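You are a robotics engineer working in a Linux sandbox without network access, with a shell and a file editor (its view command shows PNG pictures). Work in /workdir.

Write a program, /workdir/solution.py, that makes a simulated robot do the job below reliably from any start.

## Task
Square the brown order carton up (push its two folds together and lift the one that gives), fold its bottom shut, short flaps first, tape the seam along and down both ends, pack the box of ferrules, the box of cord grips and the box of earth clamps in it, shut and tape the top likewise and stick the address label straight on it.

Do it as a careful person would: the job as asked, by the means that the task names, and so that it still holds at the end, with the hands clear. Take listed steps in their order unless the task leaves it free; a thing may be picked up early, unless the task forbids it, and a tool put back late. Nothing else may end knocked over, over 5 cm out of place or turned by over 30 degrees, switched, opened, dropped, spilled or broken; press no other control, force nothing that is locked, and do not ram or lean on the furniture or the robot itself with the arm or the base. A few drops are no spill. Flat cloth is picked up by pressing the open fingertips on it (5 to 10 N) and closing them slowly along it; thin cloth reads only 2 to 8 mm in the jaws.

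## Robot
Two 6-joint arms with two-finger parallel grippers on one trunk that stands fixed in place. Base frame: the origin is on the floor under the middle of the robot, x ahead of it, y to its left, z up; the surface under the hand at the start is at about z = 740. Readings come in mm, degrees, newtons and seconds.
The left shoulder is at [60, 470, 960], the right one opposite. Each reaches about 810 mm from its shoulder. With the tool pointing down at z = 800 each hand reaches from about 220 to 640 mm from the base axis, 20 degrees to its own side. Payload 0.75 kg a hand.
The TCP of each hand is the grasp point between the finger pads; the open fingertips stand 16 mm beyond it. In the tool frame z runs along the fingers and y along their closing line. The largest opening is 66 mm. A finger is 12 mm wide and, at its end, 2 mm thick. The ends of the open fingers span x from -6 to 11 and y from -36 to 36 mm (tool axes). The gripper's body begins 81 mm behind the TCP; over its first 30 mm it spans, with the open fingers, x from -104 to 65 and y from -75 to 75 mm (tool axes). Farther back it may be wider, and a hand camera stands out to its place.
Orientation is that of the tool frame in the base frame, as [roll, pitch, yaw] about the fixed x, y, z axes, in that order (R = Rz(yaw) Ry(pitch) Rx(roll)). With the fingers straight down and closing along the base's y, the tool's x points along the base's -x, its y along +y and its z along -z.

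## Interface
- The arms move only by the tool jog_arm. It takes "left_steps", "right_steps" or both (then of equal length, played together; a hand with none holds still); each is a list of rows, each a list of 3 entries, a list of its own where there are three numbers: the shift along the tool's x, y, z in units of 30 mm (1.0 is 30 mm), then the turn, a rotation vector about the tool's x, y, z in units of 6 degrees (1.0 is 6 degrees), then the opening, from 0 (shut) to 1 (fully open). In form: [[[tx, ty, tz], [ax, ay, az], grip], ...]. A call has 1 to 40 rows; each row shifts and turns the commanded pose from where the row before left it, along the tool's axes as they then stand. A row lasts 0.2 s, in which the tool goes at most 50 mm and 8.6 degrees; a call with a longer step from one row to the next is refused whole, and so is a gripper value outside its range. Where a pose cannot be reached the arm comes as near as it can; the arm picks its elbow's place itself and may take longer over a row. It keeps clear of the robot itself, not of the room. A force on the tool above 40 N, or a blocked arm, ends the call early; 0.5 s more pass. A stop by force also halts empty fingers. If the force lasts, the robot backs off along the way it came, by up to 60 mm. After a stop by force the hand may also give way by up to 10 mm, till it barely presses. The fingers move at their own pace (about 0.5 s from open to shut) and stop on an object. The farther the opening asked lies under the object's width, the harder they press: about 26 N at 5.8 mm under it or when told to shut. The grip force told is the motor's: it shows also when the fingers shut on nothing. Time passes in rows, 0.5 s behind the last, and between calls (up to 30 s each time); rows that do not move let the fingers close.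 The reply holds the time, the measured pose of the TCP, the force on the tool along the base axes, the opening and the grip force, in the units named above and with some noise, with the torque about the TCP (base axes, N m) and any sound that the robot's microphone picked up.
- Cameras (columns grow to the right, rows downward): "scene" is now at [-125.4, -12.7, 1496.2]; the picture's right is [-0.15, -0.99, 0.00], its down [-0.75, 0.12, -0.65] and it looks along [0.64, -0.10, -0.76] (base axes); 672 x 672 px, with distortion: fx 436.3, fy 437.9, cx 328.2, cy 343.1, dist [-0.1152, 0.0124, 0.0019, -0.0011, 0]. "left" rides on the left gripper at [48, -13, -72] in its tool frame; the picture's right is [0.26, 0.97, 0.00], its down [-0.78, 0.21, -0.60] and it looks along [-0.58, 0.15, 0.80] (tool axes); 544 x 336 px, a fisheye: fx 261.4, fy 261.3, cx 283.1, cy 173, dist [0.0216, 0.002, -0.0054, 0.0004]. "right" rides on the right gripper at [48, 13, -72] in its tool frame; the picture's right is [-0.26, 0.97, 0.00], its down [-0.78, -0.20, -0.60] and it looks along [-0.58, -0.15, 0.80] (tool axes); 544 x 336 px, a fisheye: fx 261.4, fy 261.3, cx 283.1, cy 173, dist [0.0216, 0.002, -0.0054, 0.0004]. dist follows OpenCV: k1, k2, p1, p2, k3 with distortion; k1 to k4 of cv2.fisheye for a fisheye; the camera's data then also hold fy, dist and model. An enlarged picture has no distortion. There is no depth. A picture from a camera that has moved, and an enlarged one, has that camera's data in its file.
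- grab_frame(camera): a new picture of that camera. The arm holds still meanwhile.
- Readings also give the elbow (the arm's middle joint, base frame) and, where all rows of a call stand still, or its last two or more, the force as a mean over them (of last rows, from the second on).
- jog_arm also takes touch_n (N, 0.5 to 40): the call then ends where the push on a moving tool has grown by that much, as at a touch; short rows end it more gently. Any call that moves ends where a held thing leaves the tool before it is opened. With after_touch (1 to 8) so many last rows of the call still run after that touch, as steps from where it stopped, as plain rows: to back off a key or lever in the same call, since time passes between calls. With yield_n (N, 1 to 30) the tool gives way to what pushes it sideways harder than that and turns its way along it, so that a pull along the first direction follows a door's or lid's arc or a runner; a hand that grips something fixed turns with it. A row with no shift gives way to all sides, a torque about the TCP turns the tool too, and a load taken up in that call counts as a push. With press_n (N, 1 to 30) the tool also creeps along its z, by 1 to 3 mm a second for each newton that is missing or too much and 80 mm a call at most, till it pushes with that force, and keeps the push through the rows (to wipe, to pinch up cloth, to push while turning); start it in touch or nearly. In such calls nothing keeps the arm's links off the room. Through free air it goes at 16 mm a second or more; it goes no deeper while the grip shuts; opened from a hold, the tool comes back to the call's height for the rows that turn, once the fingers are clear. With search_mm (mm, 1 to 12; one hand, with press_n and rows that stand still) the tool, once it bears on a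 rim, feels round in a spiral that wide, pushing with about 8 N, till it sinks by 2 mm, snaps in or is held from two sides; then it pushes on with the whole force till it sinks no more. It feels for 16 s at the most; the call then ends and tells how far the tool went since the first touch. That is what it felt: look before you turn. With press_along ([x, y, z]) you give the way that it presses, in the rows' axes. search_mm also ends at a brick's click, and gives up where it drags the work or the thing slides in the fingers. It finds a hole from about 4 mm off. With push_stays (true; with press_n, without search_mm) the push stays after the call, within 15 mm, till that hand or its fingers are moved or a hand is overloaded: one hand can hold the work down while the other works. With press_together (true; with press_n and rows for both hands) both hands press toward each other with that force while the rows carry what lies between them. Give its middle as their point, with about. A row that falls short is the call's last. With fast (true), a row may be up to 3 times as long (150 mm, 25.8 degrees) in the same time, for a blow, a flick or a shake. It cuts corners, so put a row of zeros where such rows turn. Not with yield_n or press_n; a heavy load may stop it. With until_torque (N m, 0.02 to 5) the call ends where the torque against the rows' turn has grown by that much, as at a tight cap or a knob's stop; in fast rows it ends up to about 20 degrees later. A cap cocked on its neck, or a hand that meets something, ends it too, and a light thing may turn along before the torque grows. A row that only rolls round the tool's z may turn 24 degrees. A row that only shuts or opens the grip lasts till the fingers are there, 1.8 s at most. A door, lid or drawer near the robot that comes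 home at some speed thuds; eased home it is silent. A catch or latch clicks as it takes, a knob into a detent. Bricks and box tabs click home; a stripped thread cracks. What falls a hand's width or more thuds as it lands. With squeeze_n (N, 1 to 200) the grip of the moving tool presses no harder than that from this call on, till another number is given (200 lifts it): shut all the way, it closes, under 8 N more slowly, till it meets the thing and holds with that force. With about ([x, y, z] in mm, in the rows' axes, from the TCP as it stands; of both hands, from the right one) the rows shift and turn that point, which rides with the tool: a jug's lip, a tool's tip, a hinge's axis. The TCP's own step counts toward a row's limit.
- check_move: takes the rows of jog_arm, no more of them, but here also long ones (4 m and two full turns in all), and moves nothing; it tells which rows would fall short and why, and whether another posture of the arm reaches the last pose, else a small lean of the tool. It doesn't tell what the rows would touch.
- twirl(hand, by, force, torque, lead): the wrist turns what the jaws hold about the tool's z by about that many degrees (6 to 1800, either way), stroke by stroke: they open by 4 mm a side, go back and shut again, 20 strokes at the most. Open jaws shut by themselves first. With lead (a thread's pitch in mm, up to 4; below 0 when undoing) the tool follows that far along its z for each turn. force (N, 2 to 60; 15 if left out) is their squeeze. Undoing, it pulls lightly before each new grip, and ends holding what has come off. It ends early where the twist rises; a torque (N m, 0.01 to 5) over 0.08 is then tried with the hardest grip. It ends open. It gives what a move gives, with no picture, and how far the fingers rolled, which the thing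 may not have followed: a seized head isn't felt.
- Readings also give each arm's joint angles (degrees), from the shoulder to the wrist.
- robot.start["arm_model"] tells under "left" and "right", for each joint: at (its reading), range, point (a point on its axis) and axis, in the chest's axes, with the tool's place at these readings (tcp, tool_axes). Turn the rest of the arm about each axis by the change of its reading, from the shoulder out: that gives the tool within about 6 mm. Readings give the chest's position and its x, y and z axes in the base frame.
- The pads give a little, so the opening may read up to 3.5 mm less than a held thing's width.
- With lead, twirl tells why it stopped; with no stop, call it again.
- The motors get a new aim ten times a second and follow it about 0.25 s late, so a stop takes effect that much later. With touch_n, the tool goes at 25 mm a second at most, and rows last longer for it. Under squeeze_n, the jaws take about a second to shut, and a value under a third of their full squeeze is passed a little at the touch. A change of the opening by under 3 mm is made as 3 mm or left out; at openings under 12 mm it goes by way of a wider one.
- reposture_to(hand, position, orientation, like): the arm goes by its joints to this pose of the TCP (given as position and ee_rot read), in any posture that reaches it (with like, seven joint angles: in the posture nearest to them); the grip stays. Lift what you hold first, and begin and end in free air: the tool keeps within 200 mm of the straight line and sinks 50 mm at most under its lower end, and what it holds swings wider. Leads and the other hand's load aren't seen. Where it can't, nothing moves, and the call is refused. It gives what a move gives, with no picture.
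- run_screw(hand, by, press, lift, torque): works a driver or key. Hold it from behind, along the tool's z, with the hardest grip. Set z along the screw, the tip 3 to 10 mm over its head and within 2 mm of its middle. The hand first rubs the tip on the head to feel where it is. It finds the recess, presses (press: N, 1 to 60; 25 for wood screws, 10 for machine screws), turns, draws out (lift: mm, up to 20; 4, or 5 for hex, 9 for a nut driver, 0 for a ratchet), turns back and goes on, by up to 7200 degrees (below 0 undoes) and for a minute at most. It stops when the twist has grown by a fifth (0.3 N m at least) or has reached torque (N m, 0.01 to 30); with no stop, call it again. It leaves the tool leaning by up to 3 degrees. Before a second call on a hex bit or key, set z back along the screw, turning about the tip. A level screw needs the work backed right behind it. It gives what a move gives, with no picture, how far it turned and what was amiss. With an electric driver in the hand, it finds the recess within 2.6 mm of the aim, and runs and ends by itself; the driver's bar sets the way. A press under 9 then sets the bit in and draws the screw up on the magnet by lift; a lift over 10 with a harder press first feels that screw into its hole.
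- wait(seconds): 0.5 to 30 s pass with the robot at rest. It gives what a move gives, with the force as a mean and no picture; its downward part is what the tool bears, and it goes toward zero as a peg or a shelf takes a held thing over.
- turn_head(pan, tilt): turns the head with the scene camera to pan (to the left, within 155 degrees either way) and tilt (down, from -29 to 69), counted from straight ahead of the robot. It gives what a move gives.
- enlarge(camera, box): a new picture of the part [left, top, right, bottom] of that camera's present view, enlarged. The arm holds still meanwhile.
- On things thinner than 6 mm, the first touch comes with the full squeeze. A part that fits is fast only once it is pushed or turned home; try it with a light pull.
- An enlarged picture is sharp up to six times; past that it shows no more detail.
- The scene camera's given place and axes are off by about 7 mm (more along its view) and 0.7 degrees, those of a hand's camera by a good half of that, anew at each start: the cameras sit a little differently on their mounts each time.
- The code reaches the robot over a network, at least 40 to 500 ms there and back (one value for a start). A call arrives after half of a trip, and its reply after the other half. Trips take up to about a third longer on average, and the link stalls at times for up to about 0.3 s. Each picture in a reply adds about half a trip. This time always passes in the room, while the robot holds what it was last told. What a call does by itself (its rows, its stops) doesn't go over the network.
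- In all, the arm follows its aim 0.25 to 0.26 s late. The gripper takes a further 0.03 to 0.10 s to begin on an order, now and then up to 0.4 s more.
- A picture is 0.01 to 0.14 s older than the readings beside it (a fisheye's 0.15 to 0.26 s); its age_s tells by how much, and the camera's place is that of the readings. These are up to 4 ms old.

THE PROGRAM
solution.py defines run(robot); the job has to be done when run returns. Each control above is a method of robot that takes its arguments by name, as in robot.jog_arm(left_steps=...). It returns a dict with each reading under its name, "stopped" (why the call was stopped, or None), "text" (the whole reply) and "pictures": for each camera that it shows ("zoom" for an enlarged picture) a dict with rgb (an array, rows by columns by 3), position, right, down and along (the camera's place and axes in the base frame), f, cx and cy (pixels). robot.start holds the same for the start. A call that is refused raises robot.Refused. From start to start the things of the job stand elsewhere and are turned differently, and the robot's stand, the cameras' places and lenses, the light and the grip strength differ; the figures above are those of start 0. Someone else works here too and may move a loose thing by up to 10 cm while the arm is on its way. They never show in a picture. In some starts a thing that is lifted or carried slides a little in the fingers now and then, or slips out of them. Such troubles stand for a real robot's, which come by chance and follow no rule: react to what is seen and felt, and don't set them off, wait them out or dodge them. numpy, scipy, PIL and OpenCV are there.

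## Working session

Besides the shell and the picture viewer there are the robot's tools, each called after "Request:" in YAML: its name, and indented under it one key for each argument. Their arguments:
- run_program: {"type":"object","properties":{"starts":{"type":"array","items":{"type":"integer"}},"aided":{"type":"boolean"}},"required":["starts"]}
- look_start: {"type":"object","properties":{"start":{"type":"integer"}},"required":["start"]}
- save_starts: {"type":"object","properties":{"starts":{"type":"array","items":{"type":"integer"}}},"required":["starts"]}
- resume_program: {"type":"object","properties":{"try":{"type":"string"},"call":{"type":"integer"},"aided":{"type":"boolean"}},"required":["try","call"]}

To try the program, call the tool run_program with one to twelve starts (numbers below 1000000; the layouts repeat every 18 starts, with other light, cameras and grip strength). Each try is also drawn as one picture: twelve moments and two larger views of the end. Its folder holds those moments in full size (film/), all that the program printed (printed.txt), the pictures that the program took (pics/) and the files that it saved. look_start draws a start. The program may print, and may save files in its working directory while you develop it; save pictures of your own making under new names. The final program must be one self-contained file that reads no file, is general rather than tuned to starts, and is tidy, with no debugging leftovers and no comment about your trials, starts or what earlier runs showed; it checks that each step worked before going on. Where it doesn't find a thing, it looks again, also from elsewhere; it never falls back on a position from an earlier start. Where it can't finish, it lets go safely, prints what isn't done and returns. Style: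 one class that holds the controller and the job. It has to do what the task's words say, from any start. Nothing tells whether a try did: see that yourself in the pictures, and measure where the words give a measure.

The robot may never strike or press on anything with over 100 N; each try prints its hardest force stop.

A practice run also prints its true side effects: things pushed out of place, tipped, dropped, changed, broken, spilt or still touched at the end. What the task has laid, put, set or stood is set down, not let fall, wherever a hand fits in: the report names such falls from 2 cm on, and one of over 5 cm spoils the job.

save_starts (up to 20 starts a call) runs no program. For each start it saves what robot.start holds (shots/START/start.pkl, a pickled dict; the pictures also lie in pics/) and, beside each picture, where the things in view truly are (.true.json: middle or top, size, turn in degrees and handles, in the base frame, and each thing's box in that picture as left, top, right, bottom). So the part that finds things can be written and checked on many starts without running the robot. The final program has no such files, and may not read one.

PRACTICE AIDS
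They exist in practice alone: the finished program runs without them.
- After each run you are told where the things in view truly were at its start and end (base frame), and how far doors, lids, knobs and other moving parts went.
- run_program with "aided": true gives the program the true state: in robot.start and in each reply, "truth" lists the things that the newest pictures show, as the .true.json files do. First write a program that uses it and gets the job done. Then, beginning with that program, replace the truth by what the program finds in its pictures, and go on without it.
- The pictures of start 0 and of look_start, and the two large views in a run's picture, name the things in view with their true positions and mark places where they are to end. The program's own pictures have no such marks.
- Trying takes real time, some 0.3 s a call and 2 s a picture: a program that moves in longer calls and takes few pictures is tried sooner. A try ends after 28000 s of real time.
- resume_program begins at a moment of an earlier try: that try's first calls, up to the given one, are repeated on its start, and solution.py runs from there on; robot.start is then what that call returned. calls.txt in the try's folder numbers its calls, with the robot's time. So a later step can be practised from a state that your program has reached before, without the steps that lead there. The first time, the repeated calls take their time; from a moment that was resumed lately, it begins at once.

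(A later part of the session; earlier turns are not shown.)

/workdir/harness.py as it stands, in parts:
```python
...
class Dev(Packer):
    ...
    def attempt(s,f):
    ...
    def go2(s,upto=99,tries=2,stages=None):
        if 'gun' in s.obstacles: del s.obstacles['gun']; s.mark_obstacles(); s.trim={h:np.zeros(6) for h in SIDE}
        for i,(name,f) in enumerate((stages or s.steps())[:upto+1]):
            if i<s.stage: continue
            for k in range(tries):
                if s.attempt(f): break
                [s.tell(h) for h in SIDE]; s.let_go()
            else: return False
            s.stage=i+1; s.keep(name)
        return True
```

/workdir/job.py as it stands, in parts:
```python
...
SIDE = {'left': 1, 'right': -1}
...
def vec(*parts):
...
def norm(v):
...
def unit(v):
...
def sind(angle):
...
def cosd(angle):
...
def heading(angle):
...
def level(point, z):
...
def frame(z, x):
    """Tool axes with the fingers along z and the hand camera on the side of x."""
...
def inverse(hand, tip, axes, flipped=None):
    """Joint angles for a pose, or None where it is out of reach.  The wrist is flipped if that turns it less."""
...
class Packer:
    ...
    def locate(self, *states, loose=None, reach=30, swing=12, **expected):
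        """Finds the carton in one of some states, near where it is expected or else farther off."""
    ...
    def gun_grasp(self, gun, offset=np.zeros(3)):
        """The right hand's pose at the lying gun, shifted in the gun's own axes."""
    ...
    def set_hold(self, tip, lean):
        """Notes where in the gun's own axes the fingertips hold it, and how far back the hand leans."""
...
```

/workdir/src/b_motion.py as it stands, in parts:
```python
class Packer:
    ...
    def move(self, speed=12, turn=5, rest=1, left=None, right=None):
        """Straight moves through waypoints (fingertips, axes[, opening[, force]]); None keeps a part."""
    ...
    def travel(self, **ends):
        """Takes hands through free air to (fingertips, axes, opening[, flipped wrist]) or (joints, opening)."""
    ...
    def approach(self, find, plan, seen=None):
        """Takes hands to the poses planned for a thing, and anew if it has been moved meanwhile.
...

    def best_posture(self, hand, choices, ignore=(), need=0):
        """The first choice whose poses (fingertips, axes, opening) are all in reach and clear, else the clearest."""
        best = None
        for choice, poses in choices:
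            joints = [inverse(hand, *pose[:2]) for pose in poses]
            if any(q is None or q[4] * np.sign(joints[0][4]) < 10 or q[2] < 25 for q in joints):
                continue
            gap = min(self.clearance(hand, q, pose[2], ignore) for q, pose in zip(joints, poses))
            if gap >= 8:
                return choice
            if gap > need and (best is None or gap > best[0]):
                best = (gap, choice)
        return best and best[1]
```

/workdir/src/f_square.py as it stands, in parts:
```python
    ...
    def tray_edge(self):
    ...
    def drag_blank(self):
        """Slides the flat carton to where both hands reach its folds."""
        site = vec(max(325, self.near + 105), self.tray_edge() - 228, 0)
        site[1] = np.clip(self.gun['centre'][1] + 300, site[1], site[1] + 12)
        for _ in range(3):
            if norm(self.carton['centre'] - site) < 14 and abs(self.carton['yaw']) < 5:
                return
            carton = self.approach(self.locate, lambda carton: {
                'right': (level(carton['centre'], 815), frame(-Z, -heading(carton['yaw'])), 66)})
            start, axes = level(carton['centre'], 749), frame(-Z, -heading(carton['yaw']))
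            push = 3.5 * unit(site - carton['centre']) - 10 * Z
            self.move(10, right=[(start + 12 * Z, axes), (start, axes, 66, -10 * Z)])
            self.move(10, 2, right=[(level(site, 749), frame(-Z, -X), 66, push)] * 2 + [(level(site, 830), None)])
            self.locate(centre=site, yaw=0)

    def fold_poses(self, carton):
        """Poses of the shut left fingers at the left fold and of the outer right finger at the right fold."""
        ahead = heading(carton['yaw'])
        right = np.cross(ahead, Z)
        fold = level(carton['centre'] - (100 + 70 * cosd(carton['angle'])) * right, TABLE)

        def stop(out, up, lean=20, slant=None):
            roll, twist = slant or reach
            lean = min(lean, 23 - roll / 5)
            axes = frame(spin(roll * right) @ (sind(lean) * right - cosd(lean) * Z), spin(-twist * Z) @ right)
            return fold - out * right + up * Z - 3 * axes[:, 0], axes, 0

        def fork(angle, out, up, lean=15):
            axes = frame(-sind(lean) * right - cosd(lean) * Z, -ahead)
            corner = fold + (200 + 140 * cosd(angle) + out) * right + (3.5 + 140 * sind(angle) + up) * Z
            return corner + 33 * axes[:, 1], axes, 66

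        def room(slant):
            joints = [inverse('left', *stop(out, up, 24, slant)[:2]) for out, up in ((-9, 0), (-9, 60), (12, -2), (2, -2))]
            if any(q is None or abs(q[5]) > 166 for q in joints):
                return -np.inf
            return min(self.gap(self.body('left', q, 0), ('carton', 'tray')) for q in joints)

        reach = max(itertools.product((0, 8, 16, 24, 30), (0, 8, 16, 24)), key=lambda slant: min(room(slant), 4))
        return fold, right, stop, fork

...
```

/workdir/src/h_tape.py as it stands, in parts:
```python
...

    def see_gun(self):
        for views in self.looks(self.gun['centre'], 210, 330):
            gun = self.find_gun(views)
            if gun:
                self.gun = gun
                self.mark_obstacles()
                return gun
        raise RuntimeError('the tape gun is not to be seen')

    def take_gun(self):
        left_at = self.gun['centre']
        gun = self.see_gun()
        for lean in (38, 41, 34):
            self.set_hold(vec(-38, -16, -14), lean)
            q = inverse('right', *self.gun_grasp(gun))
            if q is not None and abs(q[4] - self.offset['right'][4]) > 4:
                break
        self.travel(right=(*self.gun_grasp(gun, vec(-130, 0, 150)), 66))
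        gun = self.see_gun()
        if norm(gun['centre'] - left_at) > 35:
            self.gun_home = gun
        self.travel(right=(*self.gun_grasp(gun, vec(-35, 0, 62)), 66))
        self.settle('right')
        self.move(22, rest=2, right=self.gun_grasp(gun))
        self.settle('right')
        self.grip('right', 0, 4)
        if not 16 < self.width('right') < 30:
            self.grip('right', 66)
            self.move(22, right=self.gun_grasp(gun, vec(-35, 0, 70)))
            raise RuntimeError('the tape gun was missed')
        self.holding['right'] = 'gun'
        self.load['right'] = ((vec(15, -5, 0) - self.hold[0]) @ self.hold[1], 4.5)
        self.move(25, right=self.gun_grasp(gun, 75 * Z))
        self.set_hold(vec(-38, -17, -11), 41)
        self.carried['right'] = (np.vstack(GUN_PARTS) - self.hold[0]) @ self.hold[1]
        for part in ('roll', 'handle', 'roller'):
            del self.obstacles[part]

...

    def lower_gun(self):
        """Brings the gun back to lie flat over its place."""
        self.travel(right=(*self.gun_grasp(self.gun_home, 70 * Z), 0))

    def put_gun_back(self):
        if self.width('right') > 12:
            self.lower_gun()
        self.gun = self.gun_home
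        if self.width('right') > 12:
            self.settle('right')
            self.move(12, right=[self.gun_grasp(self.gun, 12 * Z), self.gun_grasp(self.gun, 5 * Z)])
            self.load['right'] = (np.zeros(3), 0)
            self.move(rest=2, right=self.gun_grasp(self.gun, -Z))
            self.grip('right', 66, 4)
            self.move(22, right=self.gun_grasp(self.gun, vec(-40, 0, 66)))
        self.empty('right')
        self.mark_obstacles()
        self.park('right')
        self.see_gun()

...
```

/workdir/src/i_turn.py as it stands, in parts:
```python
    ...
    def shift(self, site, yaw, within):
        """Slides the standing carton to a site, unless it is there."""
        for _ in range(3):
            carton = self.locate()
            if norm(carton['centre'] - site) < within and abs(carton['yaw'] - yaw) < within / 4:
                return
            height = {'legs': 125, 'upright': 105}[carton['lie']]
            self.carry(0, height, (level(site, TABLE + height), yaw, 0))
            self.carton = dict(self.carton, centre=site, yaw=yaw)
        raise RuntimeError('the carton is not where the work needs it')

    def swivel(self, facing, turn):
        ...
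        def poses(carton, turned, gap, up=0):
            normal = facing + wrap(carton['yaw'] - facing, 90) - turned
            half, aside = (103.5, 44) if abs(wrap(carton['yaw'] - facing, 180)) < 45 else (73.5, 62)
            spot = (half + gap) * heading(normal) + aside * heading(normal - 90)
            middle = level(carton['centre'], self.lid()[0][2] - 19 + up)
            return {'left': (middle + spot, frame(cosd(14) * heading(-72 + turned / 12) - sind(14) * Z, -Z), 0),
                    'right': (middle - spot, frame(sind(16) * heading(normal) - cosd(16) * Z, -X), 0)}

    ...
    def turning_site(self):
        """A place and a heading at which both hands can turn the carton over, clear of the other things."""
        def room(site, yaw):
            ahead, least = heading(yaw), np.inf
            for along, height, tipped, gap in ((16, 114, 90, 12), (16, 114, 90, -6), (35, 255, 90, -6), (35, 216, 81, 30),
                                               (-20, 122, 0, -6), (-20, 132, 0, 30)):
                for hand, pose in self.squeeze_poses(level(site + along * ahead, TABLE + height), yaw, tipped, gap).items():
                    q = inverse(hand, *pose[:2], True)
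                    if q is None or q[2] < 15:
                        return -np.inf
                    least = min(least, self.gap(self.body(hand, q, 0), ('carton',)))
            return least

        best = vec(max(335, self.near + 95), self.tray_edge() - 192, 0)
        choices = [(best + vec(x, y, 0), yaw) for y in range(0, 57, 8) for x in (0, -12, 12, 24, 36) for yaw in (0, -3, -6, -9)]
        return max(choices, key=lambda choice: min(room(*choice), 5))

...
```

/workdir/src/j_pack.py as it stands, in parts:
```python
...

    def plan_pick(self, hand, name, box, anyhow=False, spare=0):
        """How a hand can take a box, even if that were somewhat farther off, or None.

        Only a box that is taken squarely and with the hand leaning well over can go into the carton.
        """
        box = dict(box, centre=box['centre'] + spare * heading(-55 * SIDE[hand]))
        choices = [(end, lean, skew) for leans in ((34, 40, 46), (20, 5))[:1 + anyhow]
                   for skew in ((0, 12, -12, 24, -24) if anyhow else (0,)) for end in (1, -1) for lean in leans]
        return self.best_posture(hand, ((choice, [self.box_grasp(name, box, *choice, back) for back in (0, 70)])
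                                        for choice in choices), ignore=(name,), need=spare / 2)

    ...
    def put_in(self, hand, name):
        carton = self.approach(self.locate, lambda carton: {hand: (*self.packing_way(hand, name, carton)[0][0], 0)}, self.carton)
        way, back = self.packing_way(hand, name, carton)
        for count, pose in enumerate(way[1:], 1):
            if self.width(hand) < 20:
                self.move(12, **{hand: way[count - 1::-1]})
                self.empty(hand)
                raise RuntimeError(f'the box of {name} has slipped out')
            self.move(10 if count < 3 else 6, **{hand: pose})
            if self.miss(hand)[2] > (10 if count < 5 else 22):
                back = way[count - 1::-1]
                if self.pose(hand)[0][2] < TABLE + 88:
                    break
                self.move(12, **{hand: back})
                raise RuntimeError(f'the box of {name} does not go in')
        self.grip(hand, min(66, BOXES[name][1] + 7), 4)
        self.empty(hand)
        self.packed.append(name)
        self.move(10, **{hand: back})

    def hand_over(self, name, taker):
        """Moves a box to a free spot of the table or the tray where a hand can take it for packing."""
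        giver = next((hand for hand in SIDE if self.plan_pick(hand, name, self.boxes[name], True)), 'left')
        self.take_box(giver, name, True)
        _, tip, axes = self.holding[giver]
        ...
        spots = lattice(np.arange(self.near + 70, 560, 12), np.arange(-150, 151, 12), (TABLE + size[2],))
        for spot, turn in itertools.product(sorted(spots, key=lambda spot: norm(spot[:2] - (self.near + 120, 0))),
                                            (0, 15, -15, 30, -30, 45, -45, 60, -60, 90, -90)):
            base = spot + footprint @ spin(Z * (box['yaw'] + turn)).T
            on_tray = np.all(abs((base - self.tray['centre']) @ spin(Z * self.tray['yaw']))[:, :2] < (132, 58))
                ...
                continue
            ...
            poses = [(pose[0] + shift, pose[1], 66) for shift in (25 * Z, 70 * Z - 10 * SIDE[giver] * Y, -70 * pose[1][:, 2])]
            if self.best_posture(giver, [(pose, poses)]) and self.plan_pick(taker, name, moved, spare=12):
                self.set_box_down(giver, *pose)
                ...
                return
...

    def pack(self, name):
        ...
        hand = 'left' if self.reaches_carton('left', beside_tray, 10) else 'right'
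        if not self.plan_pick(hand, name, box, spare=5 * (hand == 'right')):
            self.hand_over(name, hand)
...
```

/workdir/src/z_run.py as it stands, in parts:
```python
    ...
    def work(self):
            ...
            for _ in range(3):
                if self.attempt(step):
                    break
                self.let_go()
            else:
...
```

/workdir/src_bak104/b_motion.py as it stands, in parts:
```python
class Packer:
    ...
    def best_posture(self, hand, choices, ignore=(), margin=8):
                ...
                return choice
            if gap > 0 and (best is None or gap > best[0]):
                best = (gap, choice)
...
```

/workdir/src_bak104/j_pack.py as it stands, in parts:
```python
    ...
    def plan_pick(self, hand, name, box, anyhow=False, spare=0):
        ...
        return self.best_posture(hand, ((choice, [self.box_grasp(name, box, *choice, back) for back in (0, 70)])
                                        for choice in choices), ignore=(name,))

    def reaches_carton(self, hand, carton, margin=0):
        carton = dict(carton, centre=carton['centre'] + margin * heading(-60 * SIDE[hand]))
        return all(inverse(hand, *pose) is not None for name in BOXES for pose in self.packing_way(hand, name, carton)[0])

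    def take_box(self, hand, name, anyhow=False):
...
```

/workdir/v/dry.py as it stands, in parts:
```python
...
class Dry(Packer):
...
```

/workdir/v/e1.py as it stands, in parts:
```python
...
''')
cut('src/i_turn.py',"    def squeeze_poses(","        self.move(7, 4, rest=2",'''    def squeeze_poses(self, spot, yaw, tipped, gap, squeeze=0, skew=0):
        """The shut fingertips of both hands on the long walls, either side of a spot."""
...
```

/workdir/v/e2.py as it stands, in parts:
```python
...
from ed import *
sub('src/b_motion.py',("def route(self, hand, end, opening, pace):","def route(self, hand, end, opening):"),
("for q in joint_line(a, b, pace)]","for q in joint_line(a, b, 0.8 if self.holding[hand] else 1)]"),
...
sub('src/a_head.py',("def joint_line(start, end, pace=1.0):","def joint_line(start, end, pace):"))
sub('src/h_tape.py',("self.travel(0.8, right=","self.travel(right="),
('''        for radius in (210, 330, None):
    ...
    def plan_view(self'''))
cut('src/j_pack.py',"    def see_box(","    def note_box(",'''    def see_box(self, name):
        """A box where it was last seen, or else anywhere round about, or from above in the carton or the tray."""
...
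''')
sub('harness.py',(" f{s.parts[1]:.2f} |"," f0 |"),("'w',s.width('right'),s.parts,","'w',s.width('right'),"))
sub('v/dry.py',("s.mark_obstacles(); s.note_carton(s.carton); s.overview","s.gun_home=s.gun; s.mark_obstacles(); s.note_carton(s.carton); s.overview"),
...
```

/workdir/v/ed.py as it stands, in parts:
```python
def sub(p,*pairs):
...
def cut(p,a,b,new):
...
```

```bash
cd /workdir; ./lg 105_start70 "folding its bottom done" 90 165
```

```text
== folding its bottom done: call 163 t=420
 #164 legs [ 368.8 -185.6] yaw -12.9 ang 87 [90 52 90 52] q0.54 f0 | err [-2.9 -0.8] -0.9 th 87.2 bB52 fB52 lB95 rB96
 tape False
 #165 legs [ 368.8 -185.6] yaw -12.9 ang 87 [90 52 90 52] q0.55 f0 | err [-2.9 -0.8] -0.9 th 87.2 bB52 fB52 lB95 rB96
 #175 hold [-40.5 -17. -14. ] 40.9 w 21.6 true tip [-40.4 -21. -10.8] lean 40.6 roller err [3.1 0.5 0.6]
 #176 legs [ 368.8 -185.6] yaw -12.9 ang 87 [90 52 90 52] q0.54 f0 | err [-2.9 -0.8] -0.9 th 87.2 bB52 fB52 lB95 rB96
 #180 legs [ 370. -183.2] yaw -12.9 ang 87 [90 90 90 90] q0.50 f0 | err [-1.7 -1.5] -0.9 th 87.2 bB90 fB89 fT4 lB95 rB96
 #187 roll [-50. 15. -0. 5.] miss [-1.8 1.9 -5.6] w 21.6 ['rip']
 #188 roll [-50. 9.4 -0. 5. ] miss [-0.8 3.1 -1.5] w 21.6 []
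 #191 roll [-117. -18.2 4. -0. ] miss [ 2.5 -1.2 5.3] w 21.6 ['rip']
 #192 roll [-114.5 -10.2 4. -0. ] miss [ 5.5 -0.9 8.8] w 21.6 ['rip']
 #193 roll [-114.5 -18.2 4. -0. ] miss [0.4 4.8 5. ] w 21.6 ['rip']
 #194 roll [-114.5 -26.2 4. -0. ] miss [0.4 3. 5.8] w 21.6 []
 #195 roll [-114.5 -34.2 4. -0. ] miss [0.2 1.6 6.3] w 21.6 ['rip']
 #196 roll [-114.5 -42.2 4. -0. ] miss [0.3 2.6 6.6] w 21.6 []
 #197 roll [-114.5 -50.2 4. -0. ] miss [0.2 0.6 7.8] w 21.6 []
 #198 roll [-114.5 -57.2 4. -0. ] miss [0.8 3.3 6.8] w 21.6 ['rip']
FAILED #206 the right hand cannot reach [ 376. -533. 754.] [('tape', 1438), ('lay_strip', 1426), ('put_gun_back', 1349), ('move', 408)]
 #206 L [ 301.7 468.4 1054.4] err [ 0.6 -1.6 -1. ] [-0.1 0.1 -0.1] w 66.0 0.1 q [ 0 -22 110 0 92 0]
 #206 R [ 377.2 -533. 761.4] err [ 1.1 -0. 1.4] [ 0.1 -0.4 -0.1] w 21.6 33.6 q [ -26 20 152 137 35 -172]
FAILED #210 the right hand cannot reach [ 376. -533. 754.] [('put_gun_back', 1349), ('move', 408)]
 #212 legs [ 369.2 -183.3] yaw -12.8 ang 88 [90 90 90 89] q0.51 f0 | err [-3.4 -0.6] -0.8 th 87.2 bB91 fB90 lB95 rB103
 tape True
== taping one end of its bottom done: call 213 t=560
 #214 legs [ 369.2 -183.7] yaw -12.9 ang 88 [90 90 90 90] q0.51 f0 | err [-3.4 -1. ] -0.9 th 87.2 bB91 fB90 lB95 rB103
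 #215 legs [ 369.2 -183.7] yaw -12.9 ang 88 [90 90 90 90] q0.51 f0 | err [-3.4 -1. ] -0.9 th 87.2 bB91 fB90 lB95 rB103
 #220 legs [ 373.1 -155.2] yaw -10.4 ang 89 [90 90 90 90] q0.24 f0 | err [-3.2 -1.6] -1.4 th 87.2 bB91 fB90 lB95 rB102
 #222 legs [ 386.6 -127.6] yaw -1.7 ang 89 [90 90 90 90] q0.34 f0 | err [-3. -1.6] -1.7 th 87.2 bB91 fB90 fT3 lB95 rB101
 #224 legs [400.5 -97.2] yaw 5.9 ang 91 [90 90 90 90] q0.07 f0 | err [9.7 2.9] 4.9 z862 tilt 76 th 87.2 bB91 fB90 fT3 lB95 rB99
 #225 legs [401.2 -94.6] yaw 4.8 ang 92 [90 90 90 90] q0.11 f0 | err [10.4 4.5] 3.8 z862 tilt 76 th 87.2 bB91 fB90 fT3 lB95 rB99
 #229 legs [ 386.6 -130.3] yaw -0.1 ang 88 [90 90 90 90] q0.50 f0 | err [-3.2 -2.3] -1.1 th 87.2 bB90 fB90 lB95 rB97
 #244 legs [ 360.4 -198.9] yaw -3.7 ang 88 [90 90 90 90] q0.50 f0 | err [-3.4 -1.2] -0.7 th 87.2 bB90 fB90 lB95 rB96
 #248 legs [ 328.9 -168.2] yaw -7.5 ang 90 [90 90 90 90] q0.12 f0 | err [57.3 -9.6] -3.5 z893 tilt 86 th 87.2 bB90 fB90 lB94
 #249 legs [ 302.6 -164.7] yaw -8.6 ang 90 [90 90 90 90] q0.27 f0 | err [31.1 -6.1] -4.6 z893 tilt 86 th 87.2 bB90 fB90 lB94
 #251 legs [ 289.1 -131.7] yaw -7.1 ang 88 [90 90 90 90] q0.03 f0 | err [24.3 -2.7] -12.1 z888 tilt 72 th 87.2 bB90 fB90 lB94
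 #252 legs [ 292.6 -123.6] yaw 3.9 ang 91 [90 90 90 90] q0.15 f0 | err [27.8 5.5] -1.1 z888 tilt 72 th 87.2 bB90 fB90 lB94
 #257 legs [ 317.1 -142.8] yaw -5.1 ang 87 [90 90 90 90] q0.48 f0 | err [-0.7 -0.2] -1.1 th 87.4 bB90 fB90 lB94 rB96
 #262 legs [ 322.9 -122.4] yaw -1.1 ang 88 [90 90 90 90] q0.28 f0 | err [ 0.1 -1.4] -1.1 th 87.4 bB90 fB90 fT7 lB94 rB96
FAILED #262 a thing does not stay where it is seen [('turn_round', 1505), ('shift', 1479), ('carry', 1461), ('approach', 534)]
 #262 L [326.3 -39.9 874.9] err [-0.1 -0.2 -0.1] [ 0.1 -0.1 -0.3] w 0.0 25.7 q [ 47 43 106 -48 -69 27]
 #262 R [ 309.1 -247.9 875.9] err [ 1.2 -2. 0.9] [ 0.1 -0.8 -0.8] w 21.6 33.3 q [ 2 34 141 -87 -90 9]
FAILED #270 the right hand cannot reach [ 376. -533. 754.] [('put_gun_back', 1349), ('move', 408)]
 #274 legs [ 323.2 -127.4] yaw -0.5 ang 86 [90 90 90 90] q0.48 f0 | err [ 0.4 -0.4] -0.5 th 87.4 bB90 fB90 lB94 rB96
 #275 legs [ 322.5 -127.4] yaw -0.4 ang 86 [90 90 90 90] q0.49 f0 | err [-0.3 -0.4] -0.4 th 87.4 bB90 fB90 lB94 rB96
 #279 legs [298.6 -93.3] yaw -6.6 ang 86 [90 90 90 90] q0.02 f0 | err [32.3 -5.9] -21.6 z896 tilt 69 th 87.2 bB90 fB90 lB94
 #280 legs [280.2 -82.8] yaw 2.1 ang 88 [90 90 90 90] q0.05 f0 | err [13.9 4.6] -12.9 z896 tilt 69 th 87.2 bB90 fB90 lB94
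 #284 legs [ 366. -122.8] yaw 1.4 ang 86 [90 90 90 90] q0.39 f0 | err [ 0.9 -4.7] -0.6 z874 tilt 93 th 87.2 bB90 fB90 lB94 rB96
 #288 legs [ 367.5 -108.9] yaw -0.2 ang 87 [90 90 90 90] q0.39 f0 | err [ 4.9 -1.9] -0.2 z873 tilt 90 th 87.2 bB90 fB90 lB94 rB96
 #290 legs [370.9 -78.6] yaw -0.4 ang 92 [90 90 90 90] q0.23 f0 | err [8.3 9.4] -0.4 z869 tilt 79 th 87.2 bB90 fB90 lB94 rB96
 #291 legs [371.4 -79.3] yaw 0.8 ang 90 [90 90 90 90] q0.29 f0 | err [8.8 8.7] 0.8 z869 tilt 79 th 87.2 bB90 fB90 lB94 rB96
FAILED #291 a thing does not stay where it is seen [('turn_round', 1505), ('shift', 1479), ('carry', 1461), ('approach', 534)]
 #291 L [366.1 -5.3 875.4] err [-1.7 0.1 0.4] [-0.3 -0.1 -0. ] w 0.0 26.0 q [ 42 43 109 -48 -70 26]
 #291 R [ 366.8 -213.5 871.9] err [-0.4 -1. -3.1] [-0.2 -0.5 -0.1] w 21.6 33.3 q [ 7 38 124 -87 -89 22]
FAILED #299 the right hand cannot reach [ 376. -533. 754.] [('put_gun_back', 1349), ('move', 408)]
 #303 legs [ 363.4 -122.4] yaw -1.8 ang 86 [90 90 90 90] q0.39 f0 | err [ 0.8 -3.4] -1.8 z874 tilt 93 th 87.2 bB90 fB90 lB94 rB96
 #304 legs [ 363.4 -122.4] yaw -1.8 ang 86 [90 90 90 90] q0.39 f0 | err [ 0.8 -3.4] -1.8 z874 tilt 93 th 87.2 bB90 fB90 lB94 rB96
 #308 legs [ 330.4 -109.1] yaw -13.1 ang 84 [90 90 90 90] q0.02 f0 | err [32.9 14.8] 16.9 z877 tilt 94 th 87.6 bB90 fB90 lB94 rB96
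 #309 legs [ 298.4 -127.4] yaw -31.4 ang 86 [90 90 90 90] q0.38 f0 | err [ 0.9 -3.5] -1.4 z877 tilt 94 th 87.6 bB90 fB90 lB94 rB96
 ! #311 right hand out of reach, approached as far as the arm can: row 10 (row 10: the arm would meet the robot's body; short by 3.0 mm and 1.0 degrees)
 #315 legs [ 329.1 -125.9] yaw -15.8 ang 86 [90 90 90 90] q0.26 f0 | err [ 2.6 -5.1] -0.8 z877 tilt 94 th 87.6 bB90 fB90 lB94 rB95
 #317 legs [ 331.9 -125.2] yaw -14.4 ang 86 [90 90 90 90] q0.33 f0 | err [ 1.7 -3.4] -2.4 z877 tilt 94 th 87.6 bB90 fB90 lB94 rB95
 #331 legs [ 348. -204.7] yaw -3.8 ang 87 [90 90 90 90] q0.48 f0 | err [-2.2 -0.9] -0.8 th 87.5 bB90 fB89 lB94 rB95
 #336 legs [ 348. -178.4] yaw -1.4 ang 88 [90 90 90 90] q0.25 f0 | err [-1.9 -1.4] -1.4 th 87.5 bB90 fB89 lB94 rB95
 #338 legs [ 341.5 -149.9] yaw -7.9 ang 89 [90 90 90 90] q0.30 f0 | err [-1.5 -0.1] 0.1 z866 tilt 88 th 87.5 bB90 fB89 fT6 lB94 rB95
 #340 legs [ 356.9 -110.6] yaw -8.1 ang 98 [90 90 90 90] q0.10 f0 | err [10.9 15.3] -0.1 z861 tilt 73 th 87.5 bB90 fB89 lB94 rB95
 #341 legs [ 348.8 -109.9] yaw -8.9 ang 86 [90 90 90 90] q0.12 f0 | err [ 2.8 15.9] -0.9 z861 tilt 73 th 87.5 bB90 fB89 lB94 rB95
 #346 legs [ 336.8 -161.1] yaw -9.0 ang 88 [90 90 90 90] q0.50 f0 | err [-1.2 -1.2] -1.0 th 87.5 bB90 fB89 lB94 rB95
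FAILED #346 a thing does not stay where it is seen [('turn_round', 1505), ('shift', 1479), ('carry', 1461), ('approach', 534)]
 #346 L [ 300.5 467.6 1054.6] err [-0.6 -2.4 -0.8] [ 0. 0. -0.2] w 66.0 0.0 q [ 1 -22 110 0 92 0]
 #346 R [ 301. -470.1 1050.1] err [-0. -0.1 -5.3] [-0.2 1. -0.2] w 21.6 33.4 q [ 0 -21 110 0 92 0]
FAILED #351 the right hand cannot reach [ 376. -533. 754.] [('put_gun_back', 1349), ('move', 408)]
```

```bash
cd /workdir; ./lg 105_start42 "turning it over done" 30 150; echo; ./lg 105_start49 "finding the things done" 22 150; echo; ./lg 105_start54 "taping one end of its top done" 22 150; echo;  ./lg 105_start65 "taping one end of its top done" 32 170
```

```text
== turning it over done: call 321 t=692
 #322 upright [ 328.5 -177.3] yaw 1.0 ang 92 [0 0 0 0] q0.44 f0 | err [ 3.4 142.7] 0.0 th 88.2 fB90
 #323 ferrules q0.80 [530.3 102.5] (array([ 6.3, -2.5]), -1)
 #324 ferrules q0.80 [530.3 102.5] (array([ 6.3, -2.5]), -1)
 #326 ferrules q0.67 [530.3 102.5] (array([ 6.3, -2.5]), 0)
 #336 ferrules q0.67 [484.5 -42.5] (array([ 2.5, -1.5]), 0)
FAILED #336 the box of ferrules is out of reach [('pack', 1714), ('take_box', 1632), ('approach', 522), ('plan', 1628)]
 #336 L [ 302.7 469. 1054.9] err [ 1.6 -1. -0.5] [ 0.1 0. -0. ] w 66.0 0.1 q [ 0 -22 110 0 92 0]
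 #336 R [ 301.3 -469.5 1059.1] err [0.2 0.5 3.7] [ 0.2 -0.3 -0. ] w 66.0 0.1 q [ 0 -22 109 0 92 0]
 #337 upright [ 328.5 -177.3] yaw 1.0 ang 92 [0 0 0 0] q0.44 f0 | err [ 3.4 142.7] 0.0 th 88.2 fB90
 #338 ferrules q0.66 [484.5 -42.5] (array([ 2.5, -1.5]), 0)
 #339 ferrules q0.66 [484.5 -42.5] (array([ 2.5, -1.5]), 0)
FAILED #339 the box of ferrules is out of reach [('pack', 1714), ('take_box', 1632), ('approach', 522), ('plan', 1628)]
 #339 L [ 302.7 469. 1054.9] err [ 1.6 -1. -0.5] [ 0.1 0. -0. ] w 66.0 0.1 q [ 0 -22 110 0 92 0]
 #339 R [ 301.3 -469.5 1059.1] err [0.2 0.5 3.7] [ 0.2 -0.3 -0. ] w 66.0 0.1 q [ 0 -22 109 0 92 0]
 #340 upright [ 328.5 -177.3] yaw 1.0 ang 92 [0 0 0 0] q0.44 f0 | err [ 3.4 142.7] 0.0 th 88.2 fB90
 #341 ferrules q0.66 [484.5 -42.5] (array([ 2.5, -1.5]), 0)
 #342 ferrules q0.66 [484.5 -42.5] (array([ 2.5, -1.5]), 0)
 #344 ferrules q0.56 [484.5 -42.5] (array([ 2.5, -1.5]), 0)
FAILED #349 there is no room to hand the box of ferrules over [('pack', 1711), ('hand_over', 1698)]
 #349 L [492. -62.8 835.6] err [-0.9 0.1 -4.4] [ 0.3 0.3 -0. ] w 48.5 31.0 q [ 48 56 47 15 47 -28]
 #349 R [ 301.1 -469.5 1059.5] err [0.1 0.5 4.1] [ 0.2 -0.4 -0. ] w 66.0 0.0 q [ 0 -22 109 0 92 0]

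== finding the things done: call 66 t=122
 #67 tube [ 365.8 -307.2] yaw -21.4 ang 2 [0 0 0 0] q0.39 f0 | err [-0.2 -0.9] -0.4 z742 tilt 0 th 2.0 
 #69 tube [ 365.6 -308.2] yaw -21.2 ang 2 [0 0 0 0] q0.37 f0 | err [-0.3 -1.9] -0.2 z742 tilt 0 th 2.0 
 #73 tube [ 335.1 -315.5] yaw -13.5 ang 2 [0 0 0 0] q0.33 f0 | err [ 1. -0.6] 0.5 z742 tilt 0 th 2.0 
 #74 tube [ 335.1 -315.5] yaw -13.5 ang 2 [0 0 0 0] q0.33 f0 | err [ 1. -0.6] 0.5 z742 tilt 0 th 2.0 
 #76 tube [ 335. -315.5] yaw -13.4 ang 2 [0 0 0 0] q0.32 f0 | err [ 0.9 -0.6] 0.6 z742 tilt 0 th 2.0 
 #79 tube [ 332.4 -314.7] yaw -12.2 ang 2 [0 0 0 0] q0.29 f0 | err [2.1 0.4] 0.8 z742 tilt 0 th 2.0 
 #80 tube [ 331.1 -316. ] yaw -12.7 ang 2 [0 0 0 0] q0.31 f0 | err [ 0.9 -0.8] 0.3 z742 tilt 0 th 2.0 
 #82 tube [ 331.2 -315.5] yaw -12.8 ang 2 [0 0 0 0] q0.32 f0 | err [ 1. -0.3] 0.2 z742 tilt 0 th 2.0 
 #85 tube [ 329.9 -316. ] yaw -12.3 ang 2 [0 0 0 0] q0.32 f0 | err [ 1.6 -0.8] 0.7 z742 tilt 0 th 2.0 
 #86 tube [ 330.1 -315.6] yaw -12.1 ang 2 [0 0 0 0] q0.31 f0 | err [ 1.9 -0.4] 0.9 z742 tilt 0 th 2.0 
 #88 tube [ 329.8 -316. ] yaw -12.3 ang 2 [0 0 0 0] q0.34 f0 | err [ 1.5 -0.8] 0.7 z742 tilt 0 th 2.0 
 #116 tube [ 312. -261.2] yaw -24.3 ang 84 [0 0 0 0] q0.01 f0 | err [-19.4 43.2] -12.3 z742 tilt 0 th 2.0 
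 #116 tube [ 303.9 -259.7] yaw -10.6 ang 66 [0 0 0 0] q0.06 f0 | err [-27.6 44.8] 1.4 z742 tilt 0 th 2.0 
 #116 tube [ 305.9 -284.6] yaw -18.2 ang 23 [0 0 0 0] q0.13 f0 | err [-25.6 19.8] -6.2 z742 tilt 0 th 2.0 
 #116 tube [ 332.4 -305.2] yaw -11.8 ang 2 [0 0 0 0] q0.36 f0 | err [ 0.9 -0.8] 0.2 z742 tilt 0 th 2.0 
FAILED #116 the carton is not square [('square', 1082)]
 #116 L [ 296.9 468.5 1053.3] err [-4.2 -1.5 -2.1] [0. 0.1 0.2] w 66.0 0.0 q [ 0 -23 111 0 92 1]
 #116 R [ 300.9 -469.9 1054. ] err [-0.2 0.1 -1.4] [-0.2 0. 0.2] w 66.0 0.1 q [ 0 -22 110 0 92 0]
 #117 tube [ 332.1 -305.6] yaw -11.8 ang 2 [0 0 0 0] q0.36 f0 | err [ 0.7 -1.2] 0.2 z742 tilt 0 th 2.0 
 #119 tube [ 332.6 -305.1] yaw -11.5 ang 2 [0 0 0 0] q0.32 f0 | err [ 1.2 -0.7] 0.5 z742 tilt 0 th 2.0 
 #123 tube [ 327.4 -314. ] yaw -6.7 ang 2 [0 0 0 0] q0.30 f0 | err [ 1.9 -0.5] 0.3 z742 tilt 0 th 2.0 

== taping one end of its top done: call 566 t=1167
 #567 upright [ 362.9 -159.8] yaw -10.8 ang 92 [90 90 90 90] q0.46 f0 | err [ 22.6 136.6] -0.8 th 87.3 bT90 fB90 fT90 lT92 rT91
 #568 upright [ 362.9 -159.8] yaw -10.8 ang 92 [90 90 90 90] q0.46 f0 | err [ 22.6 136.6] -0.8 th 87.3 bT90 fB90 fT90 lT92 rT91
 #572 upright [ 362.9 -159.8] yaw -10.8 ang 92 [90 90 90 90] q0.47 f0 | err [ 22.6 136.6] -0.8 th 87.3 bB90 bT90 fB90 fT90 lT92 rT91
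 #582 upright [ 364.2 -206.5] yaw -13.8 ang 92 [90 90 90 90] q0.47 f0 | err [ 27.7 135.9] -0.8 th 87.3 bT90 fB90 fT90 lB90 lT90 rT90
 #586 upright [ 365. -206.9] yaw -13.8 ang 93 [90 90 90 90] q0.47 f0 | err [ 28.4 135.5] -0.8 th 87.3 bB90 bT90 fB90 fT90 lT90 rT90
 #596 upright [ 364.2 -206.5] yaw -13.8 ang 92 [90 90 90 90] q0.45 f0 | err [ 27.7 135.9] -0.8 th 87.3 bT90 fB90 fT90 lB90 lT90 rT90
 #600 upright [ 365.4 -206.9] yaw -13.8 ang 93 [90 90 90 90] q0.47 f0 | err [ 28.8 135.5] -0.8 th 87.3 bB90 bT90 fB90 fT90 lT90 rT90
FAILED #609 the carton is not where the work needs it [('turn_round', 1505), ('shift', 1481)]
 #609 L [ 297. 469.3 1056.8] err [-4.1 -0.7 1.4] [-0.1 0.1 0.1] w 65.8 0.1 q [ 0 -23 110 0 92 0]
 #609 R [ 300.4 -469.3 1054.8] err [-0.7 0.7 -0.6] [-0. 0.2 0.2] w 66.1 0.1 q [ 0 -22 110 0 92 0]
 #610 upright [ 365. -206.5] yaw -11.5 ang 93 [90 90 90 90] q0.48 f0 | err [ 24. 136.5] -0.5 th 87.3 bT90 fB90 fT90 lT90 rB90 rT90
 #613 upright [ 363.5 -206.5] yaw -11.3 ang 91 [90 90 90 90] q0.44 f0 | err [ 22.5 136.5] -0.3 th 87.3 bB90 bT90 fB90 fT90 lB90 lT90 rT90
 #619 upright [ 360.4 -204.6] yaw -97.2 ang 94 [90 90 90 90] q0.54 f0 | err [-3.6 -4.4] -181.2 th 87.3 bT90 fB90 fT90 lB90 lT90 rT90
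 #622 upright [ 360. -205.] yaw -96.9 ang 93 [90 90 90 90] q0.53 f0 | err [-4. -4.8] -180.9 th 87.3 bB90 bT90 fB90 fT90 lB90 lT90 rT90
 #628 upright [ 353.5 -205. ] yaw -185.4 ang 92 [90 90 90 90] q0.53 f0 | err [-2.5 -5. ] -180.4 th 87.3 bB90 bT90 fT90 lT90 rT90
== turning it round done: call 629 t=1297
 #630 upright [ 353.5 -205. ] yaw -5.4 ang 92 [90 90 90 90] q0.52 f0 | err [-2.5 -5. ] -0.4 th 87.3 bB90 bT90 fT90 lT90 rT90
 tape False
 #631 upright [ 353.5 -205. ] yaw -5.4 ang 92 [90 90 90 90] q0.52 f0 | err [-2.5 -5. ] -0.4 th 87.3 bB90 bT90 fT90 lT90 rT90
 ! #634 left hand out of reach, approached as far as the arm can: row 15 (row 15: the arm can't take that pose from this posture; short by 9.0 mm and 
 #638 upright [ 353.5 -205. ] yaw -5.4 ang 92 [90 90 90 90] q0.53 f0 | err [-2.5 -5. ] -0.4 th 87.3 bB90 bT90 fB90 fT90 lT90 rT90

== taping one end of its top done: call 539 t=1330
 #540 upright [ 361.4 -145.1] yaw -14.6 ang 92 [90 90 90 90] q0.47 f0 | err [ 34.4 132.1] -0.6 th 87.8 bT90 fB90 fT90 lT95 rT92
 #543 upright [ 362.5 -145.1] yaw -14.6 ang 92 [90 90 90 90] q0.42 f0 | err [ 35.5 132.1] -0.6 th 87.8 bB90 bT90 fB90 fT90 lB90 lT95 rT92
 ! #545 left hand out of reach, approached as far as the arm can: row 7 (row 7: the arm would meet the robot's body; short by 5.0 mm and 0.0 degrees)
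FAILED #545 a hand was stopped [('turn_round', 1508), ('swivel', 1497), ('move', 412)]
 #545 L [252.7 -71.3 838.1] err [0. 0. 0.] [0. 0. 0.] w 0.0 25.6 q [ 70 38 116 -3 -49 1]
 #545 R [ 471.4 -218.8 836. ] err [0. 0. 0.] [0. 0. 0.] w 0.0 23.3 q [27 42 68 11 83 23]
 #552 upright [ 361.4 -145.1] yaw -14.8 ang 92 [90 90 90 90] q0.47 f0 | err [ 34.4 132.1] -0.8 th 87.8 bT90 fB90 fT90 lT95 rT92
 #555 upright [ 361.4 -145.1] yaw -14.5 ang 92 [90 90 90 90] q0.44 f0 | err [ 34.4 132.1] -0.5 th 87.8 bB90 bT90 fB90 fT90 lB90 lT95 rT92
 #563 upright [ 355.9 -143.1] yaw -97.2 ang 92 [90 90 90 90] q0.56 f0 | err [-0. -7.3] -181.2 th 87.8 bT90 fT90 lB90 lT93
 #566 upright [ 355.9 -142.8] yaw -97.2 ang 92 [90 90 90 90] q0.56 f0 | err [-0. -6.9] -181.2 th 87.8 bB90 bT90 fB90 fT90 lB90 lT93 rT91
 ! #568 left hand out of reach, approached as far as the arm can: row 8 (row 8: the arm would meet the robot's body; short by 5.0 mm and 0.0 degrees)
FAILED #568 a hand was stopped [('turn_round', 1508), ('swivel', 1497), ('move', 412)]
 #568 L [270.6 -69.9 837.6] err [0. 0. 0.] [0. 0. 0.] w 0.0 25.8 q [ 67 38 114 -7 -49 3]
 #568 R [ 436.9 -215.9 835.8] err [0. 0. 0.] [0. 0. 0.] w 0.0 25.6 q [29 37 77 10 79 26]
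 #575 upright [ 355.9 -143.9] yaw -97.2 ang 92 [90 90 90 90] q0.56 f0 | err [-0. -8.] -181.2 th 87.8 bT90 fT90 lB90 lT93
 #578 upright [ 355.9 -142.8] yaw -97.2 ang 92 [90 90 90 90] q0.56 f0 | err [-0. -6.9] -181.2 th 87.8 bB90 bT90 fB90 fT90 lB90 lT93 rT91
 #583 upright [ 345.5 -140.2] yaw -187.4 ang 92 [90 90 90 90] q0.49 f0 | err [ 0.4 -7.4] -181.4 th 87.8 bT90 fT90 lT91 rT90
== turning it round done: call 584 t=1449
 #585 upright [ 345.5 -140.2] yaw -7.2 ang 92 [90 90 90 90] q0.51 f0 | err [ 0.4 -7.4] -1.2 th 87.8 bT90 fT90 lT91 rT90
 tape False
 #586 upright [ 345.5 -140.2] yaw -7.4 ang 92 [90 90 90 90] q0.51 f0 | err [ 0.4 -7.4] -1.4 th 87.8 bT90 fT90 lT91 rT90
 #597 hold [-38.5 -17. -9. ] 42.0 w 21.8 true tip [-34.6 -13.1 -1.8] lean 41.9 roller err [1.8 5.6 3.3]
 #598 upright [ 345.5 -140.2] yaw -7.2 ang 92 [90 90 90 90] q0.50 f0 | err [ 0.4 -7.4] -1.2 th 87.8 bB90 bT90 fT90 lT91 rT90
 #602 upright [ 345.5 -140.2] yaw -7.2 ang 93 [90 90 90 90] q0.50 f0 | err [ 0.4 -7.4] -1.2 th 87.8 bT90 fB90 fT90 lB90 lT91 rT90
 #609 roll [66. 15. -0. 5.] miss [-1.8 -3.1 -5.5] w 21.8 ['rip']
 #610 roll [66. 9.5 -0. 5. ] miss [-0.8 -0.5 -2.1] w 21.8 ['rip']
 #613 roll [-117. -18.6 4. -0. ] miss [ 1.7 -1. 3. ] w 21.8 ['rip']
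 #614 roll [-115.3 -10.6 4. -0. ] miss [ 5.8 -0.7 11.4] w 21.8 ['rip']
 #615 roll [-115.3 -18.6 4. -0. ] miss [-0.6 4.4 3.2] w 21.8 ['rip']
 #616 roll [-115.3 -26.6 4. -0. ] miss [-0.3 2.4 3. ] w 21.8 ['rip']
 #617 roll [-115.3 -34.6 4. -0. ] miss [0.1 2.4 3.7] w 21.8 ['rip']
```

```bash
cd /workdir/v; cat > t4.py <<'EOF'
from dry import *
for n in range(18):
    d=Dry(n); g=d.gun; out=[]
    for tip,lean in (((-38,-16,-14),38),((-44,-17,-14),46),((-32,-17,-8),35)):
        d.set_hold(vec(*tip),lean)
        for fl in (False,True):
            Q=[inverse('right',*d.gun_grasp(g,o),fl) for o in (vec(0,0,0),vec(0,0,35),vec(0,0,75),vec(-35,0,62))]
            out.append('   --          ' if any(q is None for q in Q) else '%4d %4d %4d '%(abs(np.array(Q))[:,3].max(),abs(np.array(Q))[:,4].min(),abs(np.array(Q))[:,5].max()))
    print('%2d'%n,g['centre'][:2],'%3d'%g['yaw'],'|'.join(out))
EOF
python3 t4.py
```

```text
 0 [ 492. -540.]   3  135   14  157 |  89   14   69 | 145   23  170 |  54   23   33 | 122   13  142 | 115   13   96 
 1 [ 463. -379.]  14    --          |  35    6   30 |   --          |  14   21    8 |   --          | 116    3  111 
 2 [ 474. -464.]  14  138   15  161 |  84   15   63 |   --          |  54   25   30 | 128   14  150 | 109   14   89 
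 3 [ 501. -451.]   3    --          |  45    4   41 |   --          |  14   18    9 | 165    3  169 | 139    3  135 
 4 [ 589. -545.]   4  106   12  122 | 122   12  107 | 137   16  155 |  69   16   53 |  75   11   90 | 141   11  127 
 5 [ 453. -432.]   2    --          |   6    6    5 |   --          |   2   22    1 |   --          | 118    0  117 
 6 [ 416. -480.]   8    --          |  66   15   47 |   --          |  44   28   21 | 147   12  167 |  94   12   76 
 7 [ 429. -520.]   1    --          |  64   13   48 |   --          |  40   26   20 | 148   10  166 |  95   10   79 
 8 [ 479. -443.]   0    --          |  17    5   15 |   --          |   5   20    3 |   --          | 146    2  144 
 9 [ 493. -483.]  14  128   17  154 |  92   17   69 | 139   25  168 |  62   25   36 | 115   15  139 | 114   15   92 
10 [ 494. -541.]   0  145   11  162 |  82   11   67 |   --          |  44   21   27 | 133   10  149 | 116   10  102 
11 [ 427. -371.]   4    --          |  52   10   40 |   --          |  28   24   14 | 158    7  170 |  91    7   81 
12 [ 474. -495.]   7  145   13  164 |  78   13   60 |   --          |  46   23   26 | 136   12  154 | 108   12   92 
13 [ 363. -601.]  10  100   33  159 | 107   33   53 | 104   42  171 |  99   42   36 |  95   29  150 | 115   29   64 
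14 [ 474. -396.]   1    --          |  54    7   46 |   --          |  23   21   13 | 158    6  167 | 112    6  104 
15 [ 444. -517.]   7  138   17  165 |  82   17   58 |   --          |  57   28   29 | 130   16  155 | 104   16   81 
16 [ 429. -509.]  10  134   20  166 |  84   20   56 |   --          |  62   30   29 | 127   18  156 | 103   18   77 
17 [ 459. -379.]  11    --          |   9    5    8 |   --          |   4   21    2 |   --          | 141    1  140 
```

```bash
cd /workdir; cat > /tmp/e.py <<'EOF'
import sys; sys.path.insert(0,'/workdir/v')
from ed import *
sub('src/h_tape.py',
 ("""    def see_gun(self):
""","""    def over_gun(self, gun, offset, opening):
        \"\"\"Goes near the gun's place, with the wrist turned the way that leaves it most room from there to the grasp.\"\"\"
        def room(flipped):
            joints = [inverse('right', *self.gun_grasp(gun, part * offset), flipped) for part in (0, 0.5, 1)]
            return -np.inf if any(q is None for q in joints) else -abs(np.array(joints)[:, [3, 5]]).max()

        self.travel(right=(*self.gun_grasp(gun, offset), opening, bool(room(True) >= room(False))))

    def see_gun(self):
"""),
 ("        self.travel(right=(*self.gun_grasp(gun, vec(-35, 0, 62)), 66))\n","        self.over_gun(gun, vec(-35, 0, 62), 66)\n"),
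 ("""    def lower_gun(self):
        \"\"\"Brings the gun back to lie flat over its place.\"\"\"
        self.travel(right=(*self.gun_grasp(self.gun_home, 70 * Z), 0))

""",""),
 ("            self.lower_gun()\n","            self.over_gun(self.gun_home, 70 * Z, 0)\n"),
 ("        self.lower_gun()\n","        self.over_gun(self.gun_home, 70 * Z, 0)\n"),
)
# drag
cut('src/f_square.py',"            start, axes = level(carton['centre'], 749)","    def fold_poses","""            start, yaw = carton['centre'], carton['yaw']
            by = (start + site) / 2 + max(0, 2 * abs(yaw) - norm(site - start) / 2) * X
            way = [(level(place, 749), frame(-Z, -heading(turn)), 66, 3.5 * along - 10 * Z) for place, turn, along in
                   ((start, yaw, np.zeros(3)), (by, yaw / 2, unit(by - start)), (site, 0, unit(site - by)))]
            self.move(10, right=[(way[0][0] + 12 * Z, way[0][1]), way[0]])
            self.move(10, 2, right=[*way[1:], way[2], (level(site, 830), None)])
            self.locate(centre=site, yaw=0)

""")
sub('src/f_square.py',('"""Slides the flat carton to where both hands reach its folds."""','"""Slides the flat carton to where both hands reach its folds, by a detour if it has much to turn."""'))
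sub('src/i_turn.py',
 ("abs(carton['yaw'] - yaw) < within / 4:","abs(carton['yaw'] - yaw) < max(within / 4, 5):"),
 ("frame(cosd(14) * heading(-72 + turned / 12) - sind(14) * Z, -Z), 0),","frame(cosd(dip) * heading(-72 + turned / 12) - sind(dip) * Z, -Z), 0),"),
 ("""        carton = self.approach(self.locate, lambda carton: {
            hand: (*pose, hand == 'left')""","""        dip = {'legs': 14, 'upright': 20}[self.carton['lie']]
        carton = self.approach(self.locate, lambda carton: {
            hand: (*pose, hand == 'left')"""),
 ("best = vec(max(335, self.near + 95), self.tray_edge() - 192, 0)","best = vec(max(335, self.near + 95), np.clip(-235, self.tray_edge() - 216, self.tray_edge() - 192), 0)"),
 ("for y in range(0, 57, 8)","for y in range(0, 81, 8)"),
)
sub('src/b_motion.py',
 ('def best_posture(self, hand, choices, ignore=(), need=0):','def best_posture(self, hand, choices, ignore=()):'),
 ('if gap > need and (best is None','if gap > 0 and (best is None'))
sub('src/j_pack.py',
 ("def plan_pick(self, hand, name, box, anyhow=False, spare=0):","def plan_pick(self, hand, name, box, anyhow=False):"),
 ("How a hand can take a box, even if that were somewhat farther off, or None.","How a hand can take a box, or None."),
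 ("        box = dict(box, centre=box['centre'] + spare * heading(-55 * SIDE[hand]))\n",""),
 (", ignore=(name,), need=spare / 2)",", ignore=(name,))\n\n    def can_pick(self, hand, name, box, spare):\n        \"\"\"Whether a hand could take a box for packing even if that lay somewhat off.\"\"\"\n        return all(self.plan_pick(hand, name, dict(box, centre=box['centre'] + spare * heading(-angle * SIDE[hand])))\n                   for angle in (55, 145, 235, 325))"),
 ("""        for spot, turn in itertools.product(sorted(spots, key=lambda spot: norm(spot[:2] - (self.near + 120, 0))),
                                            (0, 15, -15, 30, -30, 45, -45, 60, -60, 90, -90)):
""","""        spots = sorted(spots, key=lambda spot: norm(spot[:2] - (self.near + 120, 0)))
        for spare, spot, turn in itertools.product((11, 6), spots, (0, 15, -15, 30, -30, 45, -45, 60, -60, 90, -90)):
"""),
 ("self.plan_pick(taker, name, moved, spare=12)","self.can_pick(taker, name, moved, spare)"),
 ("if not self.plan_pick(hand, name, box, spare=5 * (hand == 'right')):","if not self.can_pick(hand, name, box, 2):"),
)
sub('src/z_run.py',
 ("""                if self.attempt(step):
                    break
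""","""                if not any(self.holding.values()) and self.attempt(step):
                    break
"""))
sub('harness.py',("if s.attempt(f): break","if not any(s.holding.values()) and s.attempt(f): break"))
EOF
python3 /tmp/e.py; grep -n "cal \|near" runs/105_start42/log.txt | head -3; sh v/dryall.sh | grep -v '^(\|^None'
```

```text
3:   cal True [ 1.8 13.4 -6.7  0.3 -0.  -0.7] [-0.2  0.3 -0.6  1.  -1.8 -0. ] [-0.   0.1 -0.  -1.2 -1.  -0.3]
8:   gun [ 418.1 -473. ] 9 tray [438.8  96.5] 4 label [462.5 273.6] -1 near 228.0 True
0 1093s/8 7:site=(335, -246, 0, 1.6) 8:by=r 9:by=r 10:by=r 15:hide=14,turn=-35,tilt=25
1 991s/7 1:l:ferr=5 7:site=(349, -122, 0, 1.7) 8:by=l 9:by=l 10:by=l 15:hide=23,turn=-35,tilt=25
2 1003s/7 7:site=(349, -162, 0, 1.7) 8:by=l 9:by=l 10:by=l 15:hide=16,turn=-35,tilt=25
3 988s/7 1:l:ferr=6 7:site=(335, -172, 0, 1.6) 8:by=l 9:by=l 10:by=l 15:hide=14,turn=-35,tilt=25
4 1118s/7 1:l:ferr=5 7:site=(395, -248, 0, 1.1) 8:by=r 9:by=r 10:over=(418, 6, 784, 2, 0.1),by=r 15:hide=10,turn=-35,tilt=25
5 994s/7 7:site=(335, -119, 0, 1.6) 8:by=l 9:by=l 10:by=l 15:hide=17,turn=-35,tilt=25
6 1008s/7 1:l:eart=6 7:site=(335, -199, 0, 1.7) 8:over=(338, -30, 782, 7, 0.2),by=r 9:by=r 10:by=r 15:hide=16,turn=-35,tilt=25
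7 1002s/7 1:l:ferr=6 7:site=(335, -222, 0, 1.6) 8:by=r 9:by=r 10:over=(340, 42, 784, 2, 0.3),by=r 15:hide=13,turn=-35,tilt=25
8 1004s/7 7:site=(335, -124, 0, 1.6) 8:by=l 9:by=l 10:by=l 15:hide=18,turn=-35,tilt=25
9 1010s/7 7:site=(335, -172, 0, 1.6) 8:by=l 9:by=l 10:by=l 15:hide=15,turn=-35,tilt=25
10 1028s/7 7:site=(335, -235, 0, 1.7) 8:by=r 9:by=r 10:over=(344, 42, 784, -89, 0.2),by=r 15:hide=10,turn=-25,tilt=25
11 1004s/7 7:site=(335, -72, 0, 1.6) 8:by=l 9:by=l 10:by=l 15:hide=20,turn=-35,tilt=25
12 1007s/7 7:site=(335, -223, 0, 1.7) 8:by=r 9:by=r 10:over=(366, 42, 784, 2, 0.2),by=r 15:hide=5,turn=-35,tilt=25
13 1106s/7 1:r:roll=-1 4:r:plat=-1 6:r:plat=-1 7:site=(335, -272, -3, 1.2),l:cord=6 8:by=r 9:by=r 10:by=r 12:r:plat=-1 14:r:plat=-1 15:hide=13,l:clot=5,turn=-35,tilt=25
14 1001s/7 7:site=(335, -117, 0, 1.6) 8:by=l 9:by=l 10:by=l 15:hide=25,turn=-45,tilt=25
15 1067s/9 7:site=(335, -235, 0, 1.7) 8:by=r 9:over=(322, -102, 785, 84, 1.6),by=r 10:over=(358, 54, 784, 90, 0.3),by=r 15:hide=11,l:clot=3,turn=-15,tilt=25,l:plat=4
16 1085s/7 7:site=(335, -248, 0, 1.6) 8:by=r 9:by=r 10:by=r 15:hide=7,turn=-35,tilt=25
17 990s/7 1:l:ferr=6 7:site=(353, -103, 0, 1.7) 8:by=l 9:by=l 10:by=l 15:hide=16,turn=-35,tilt=25
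```

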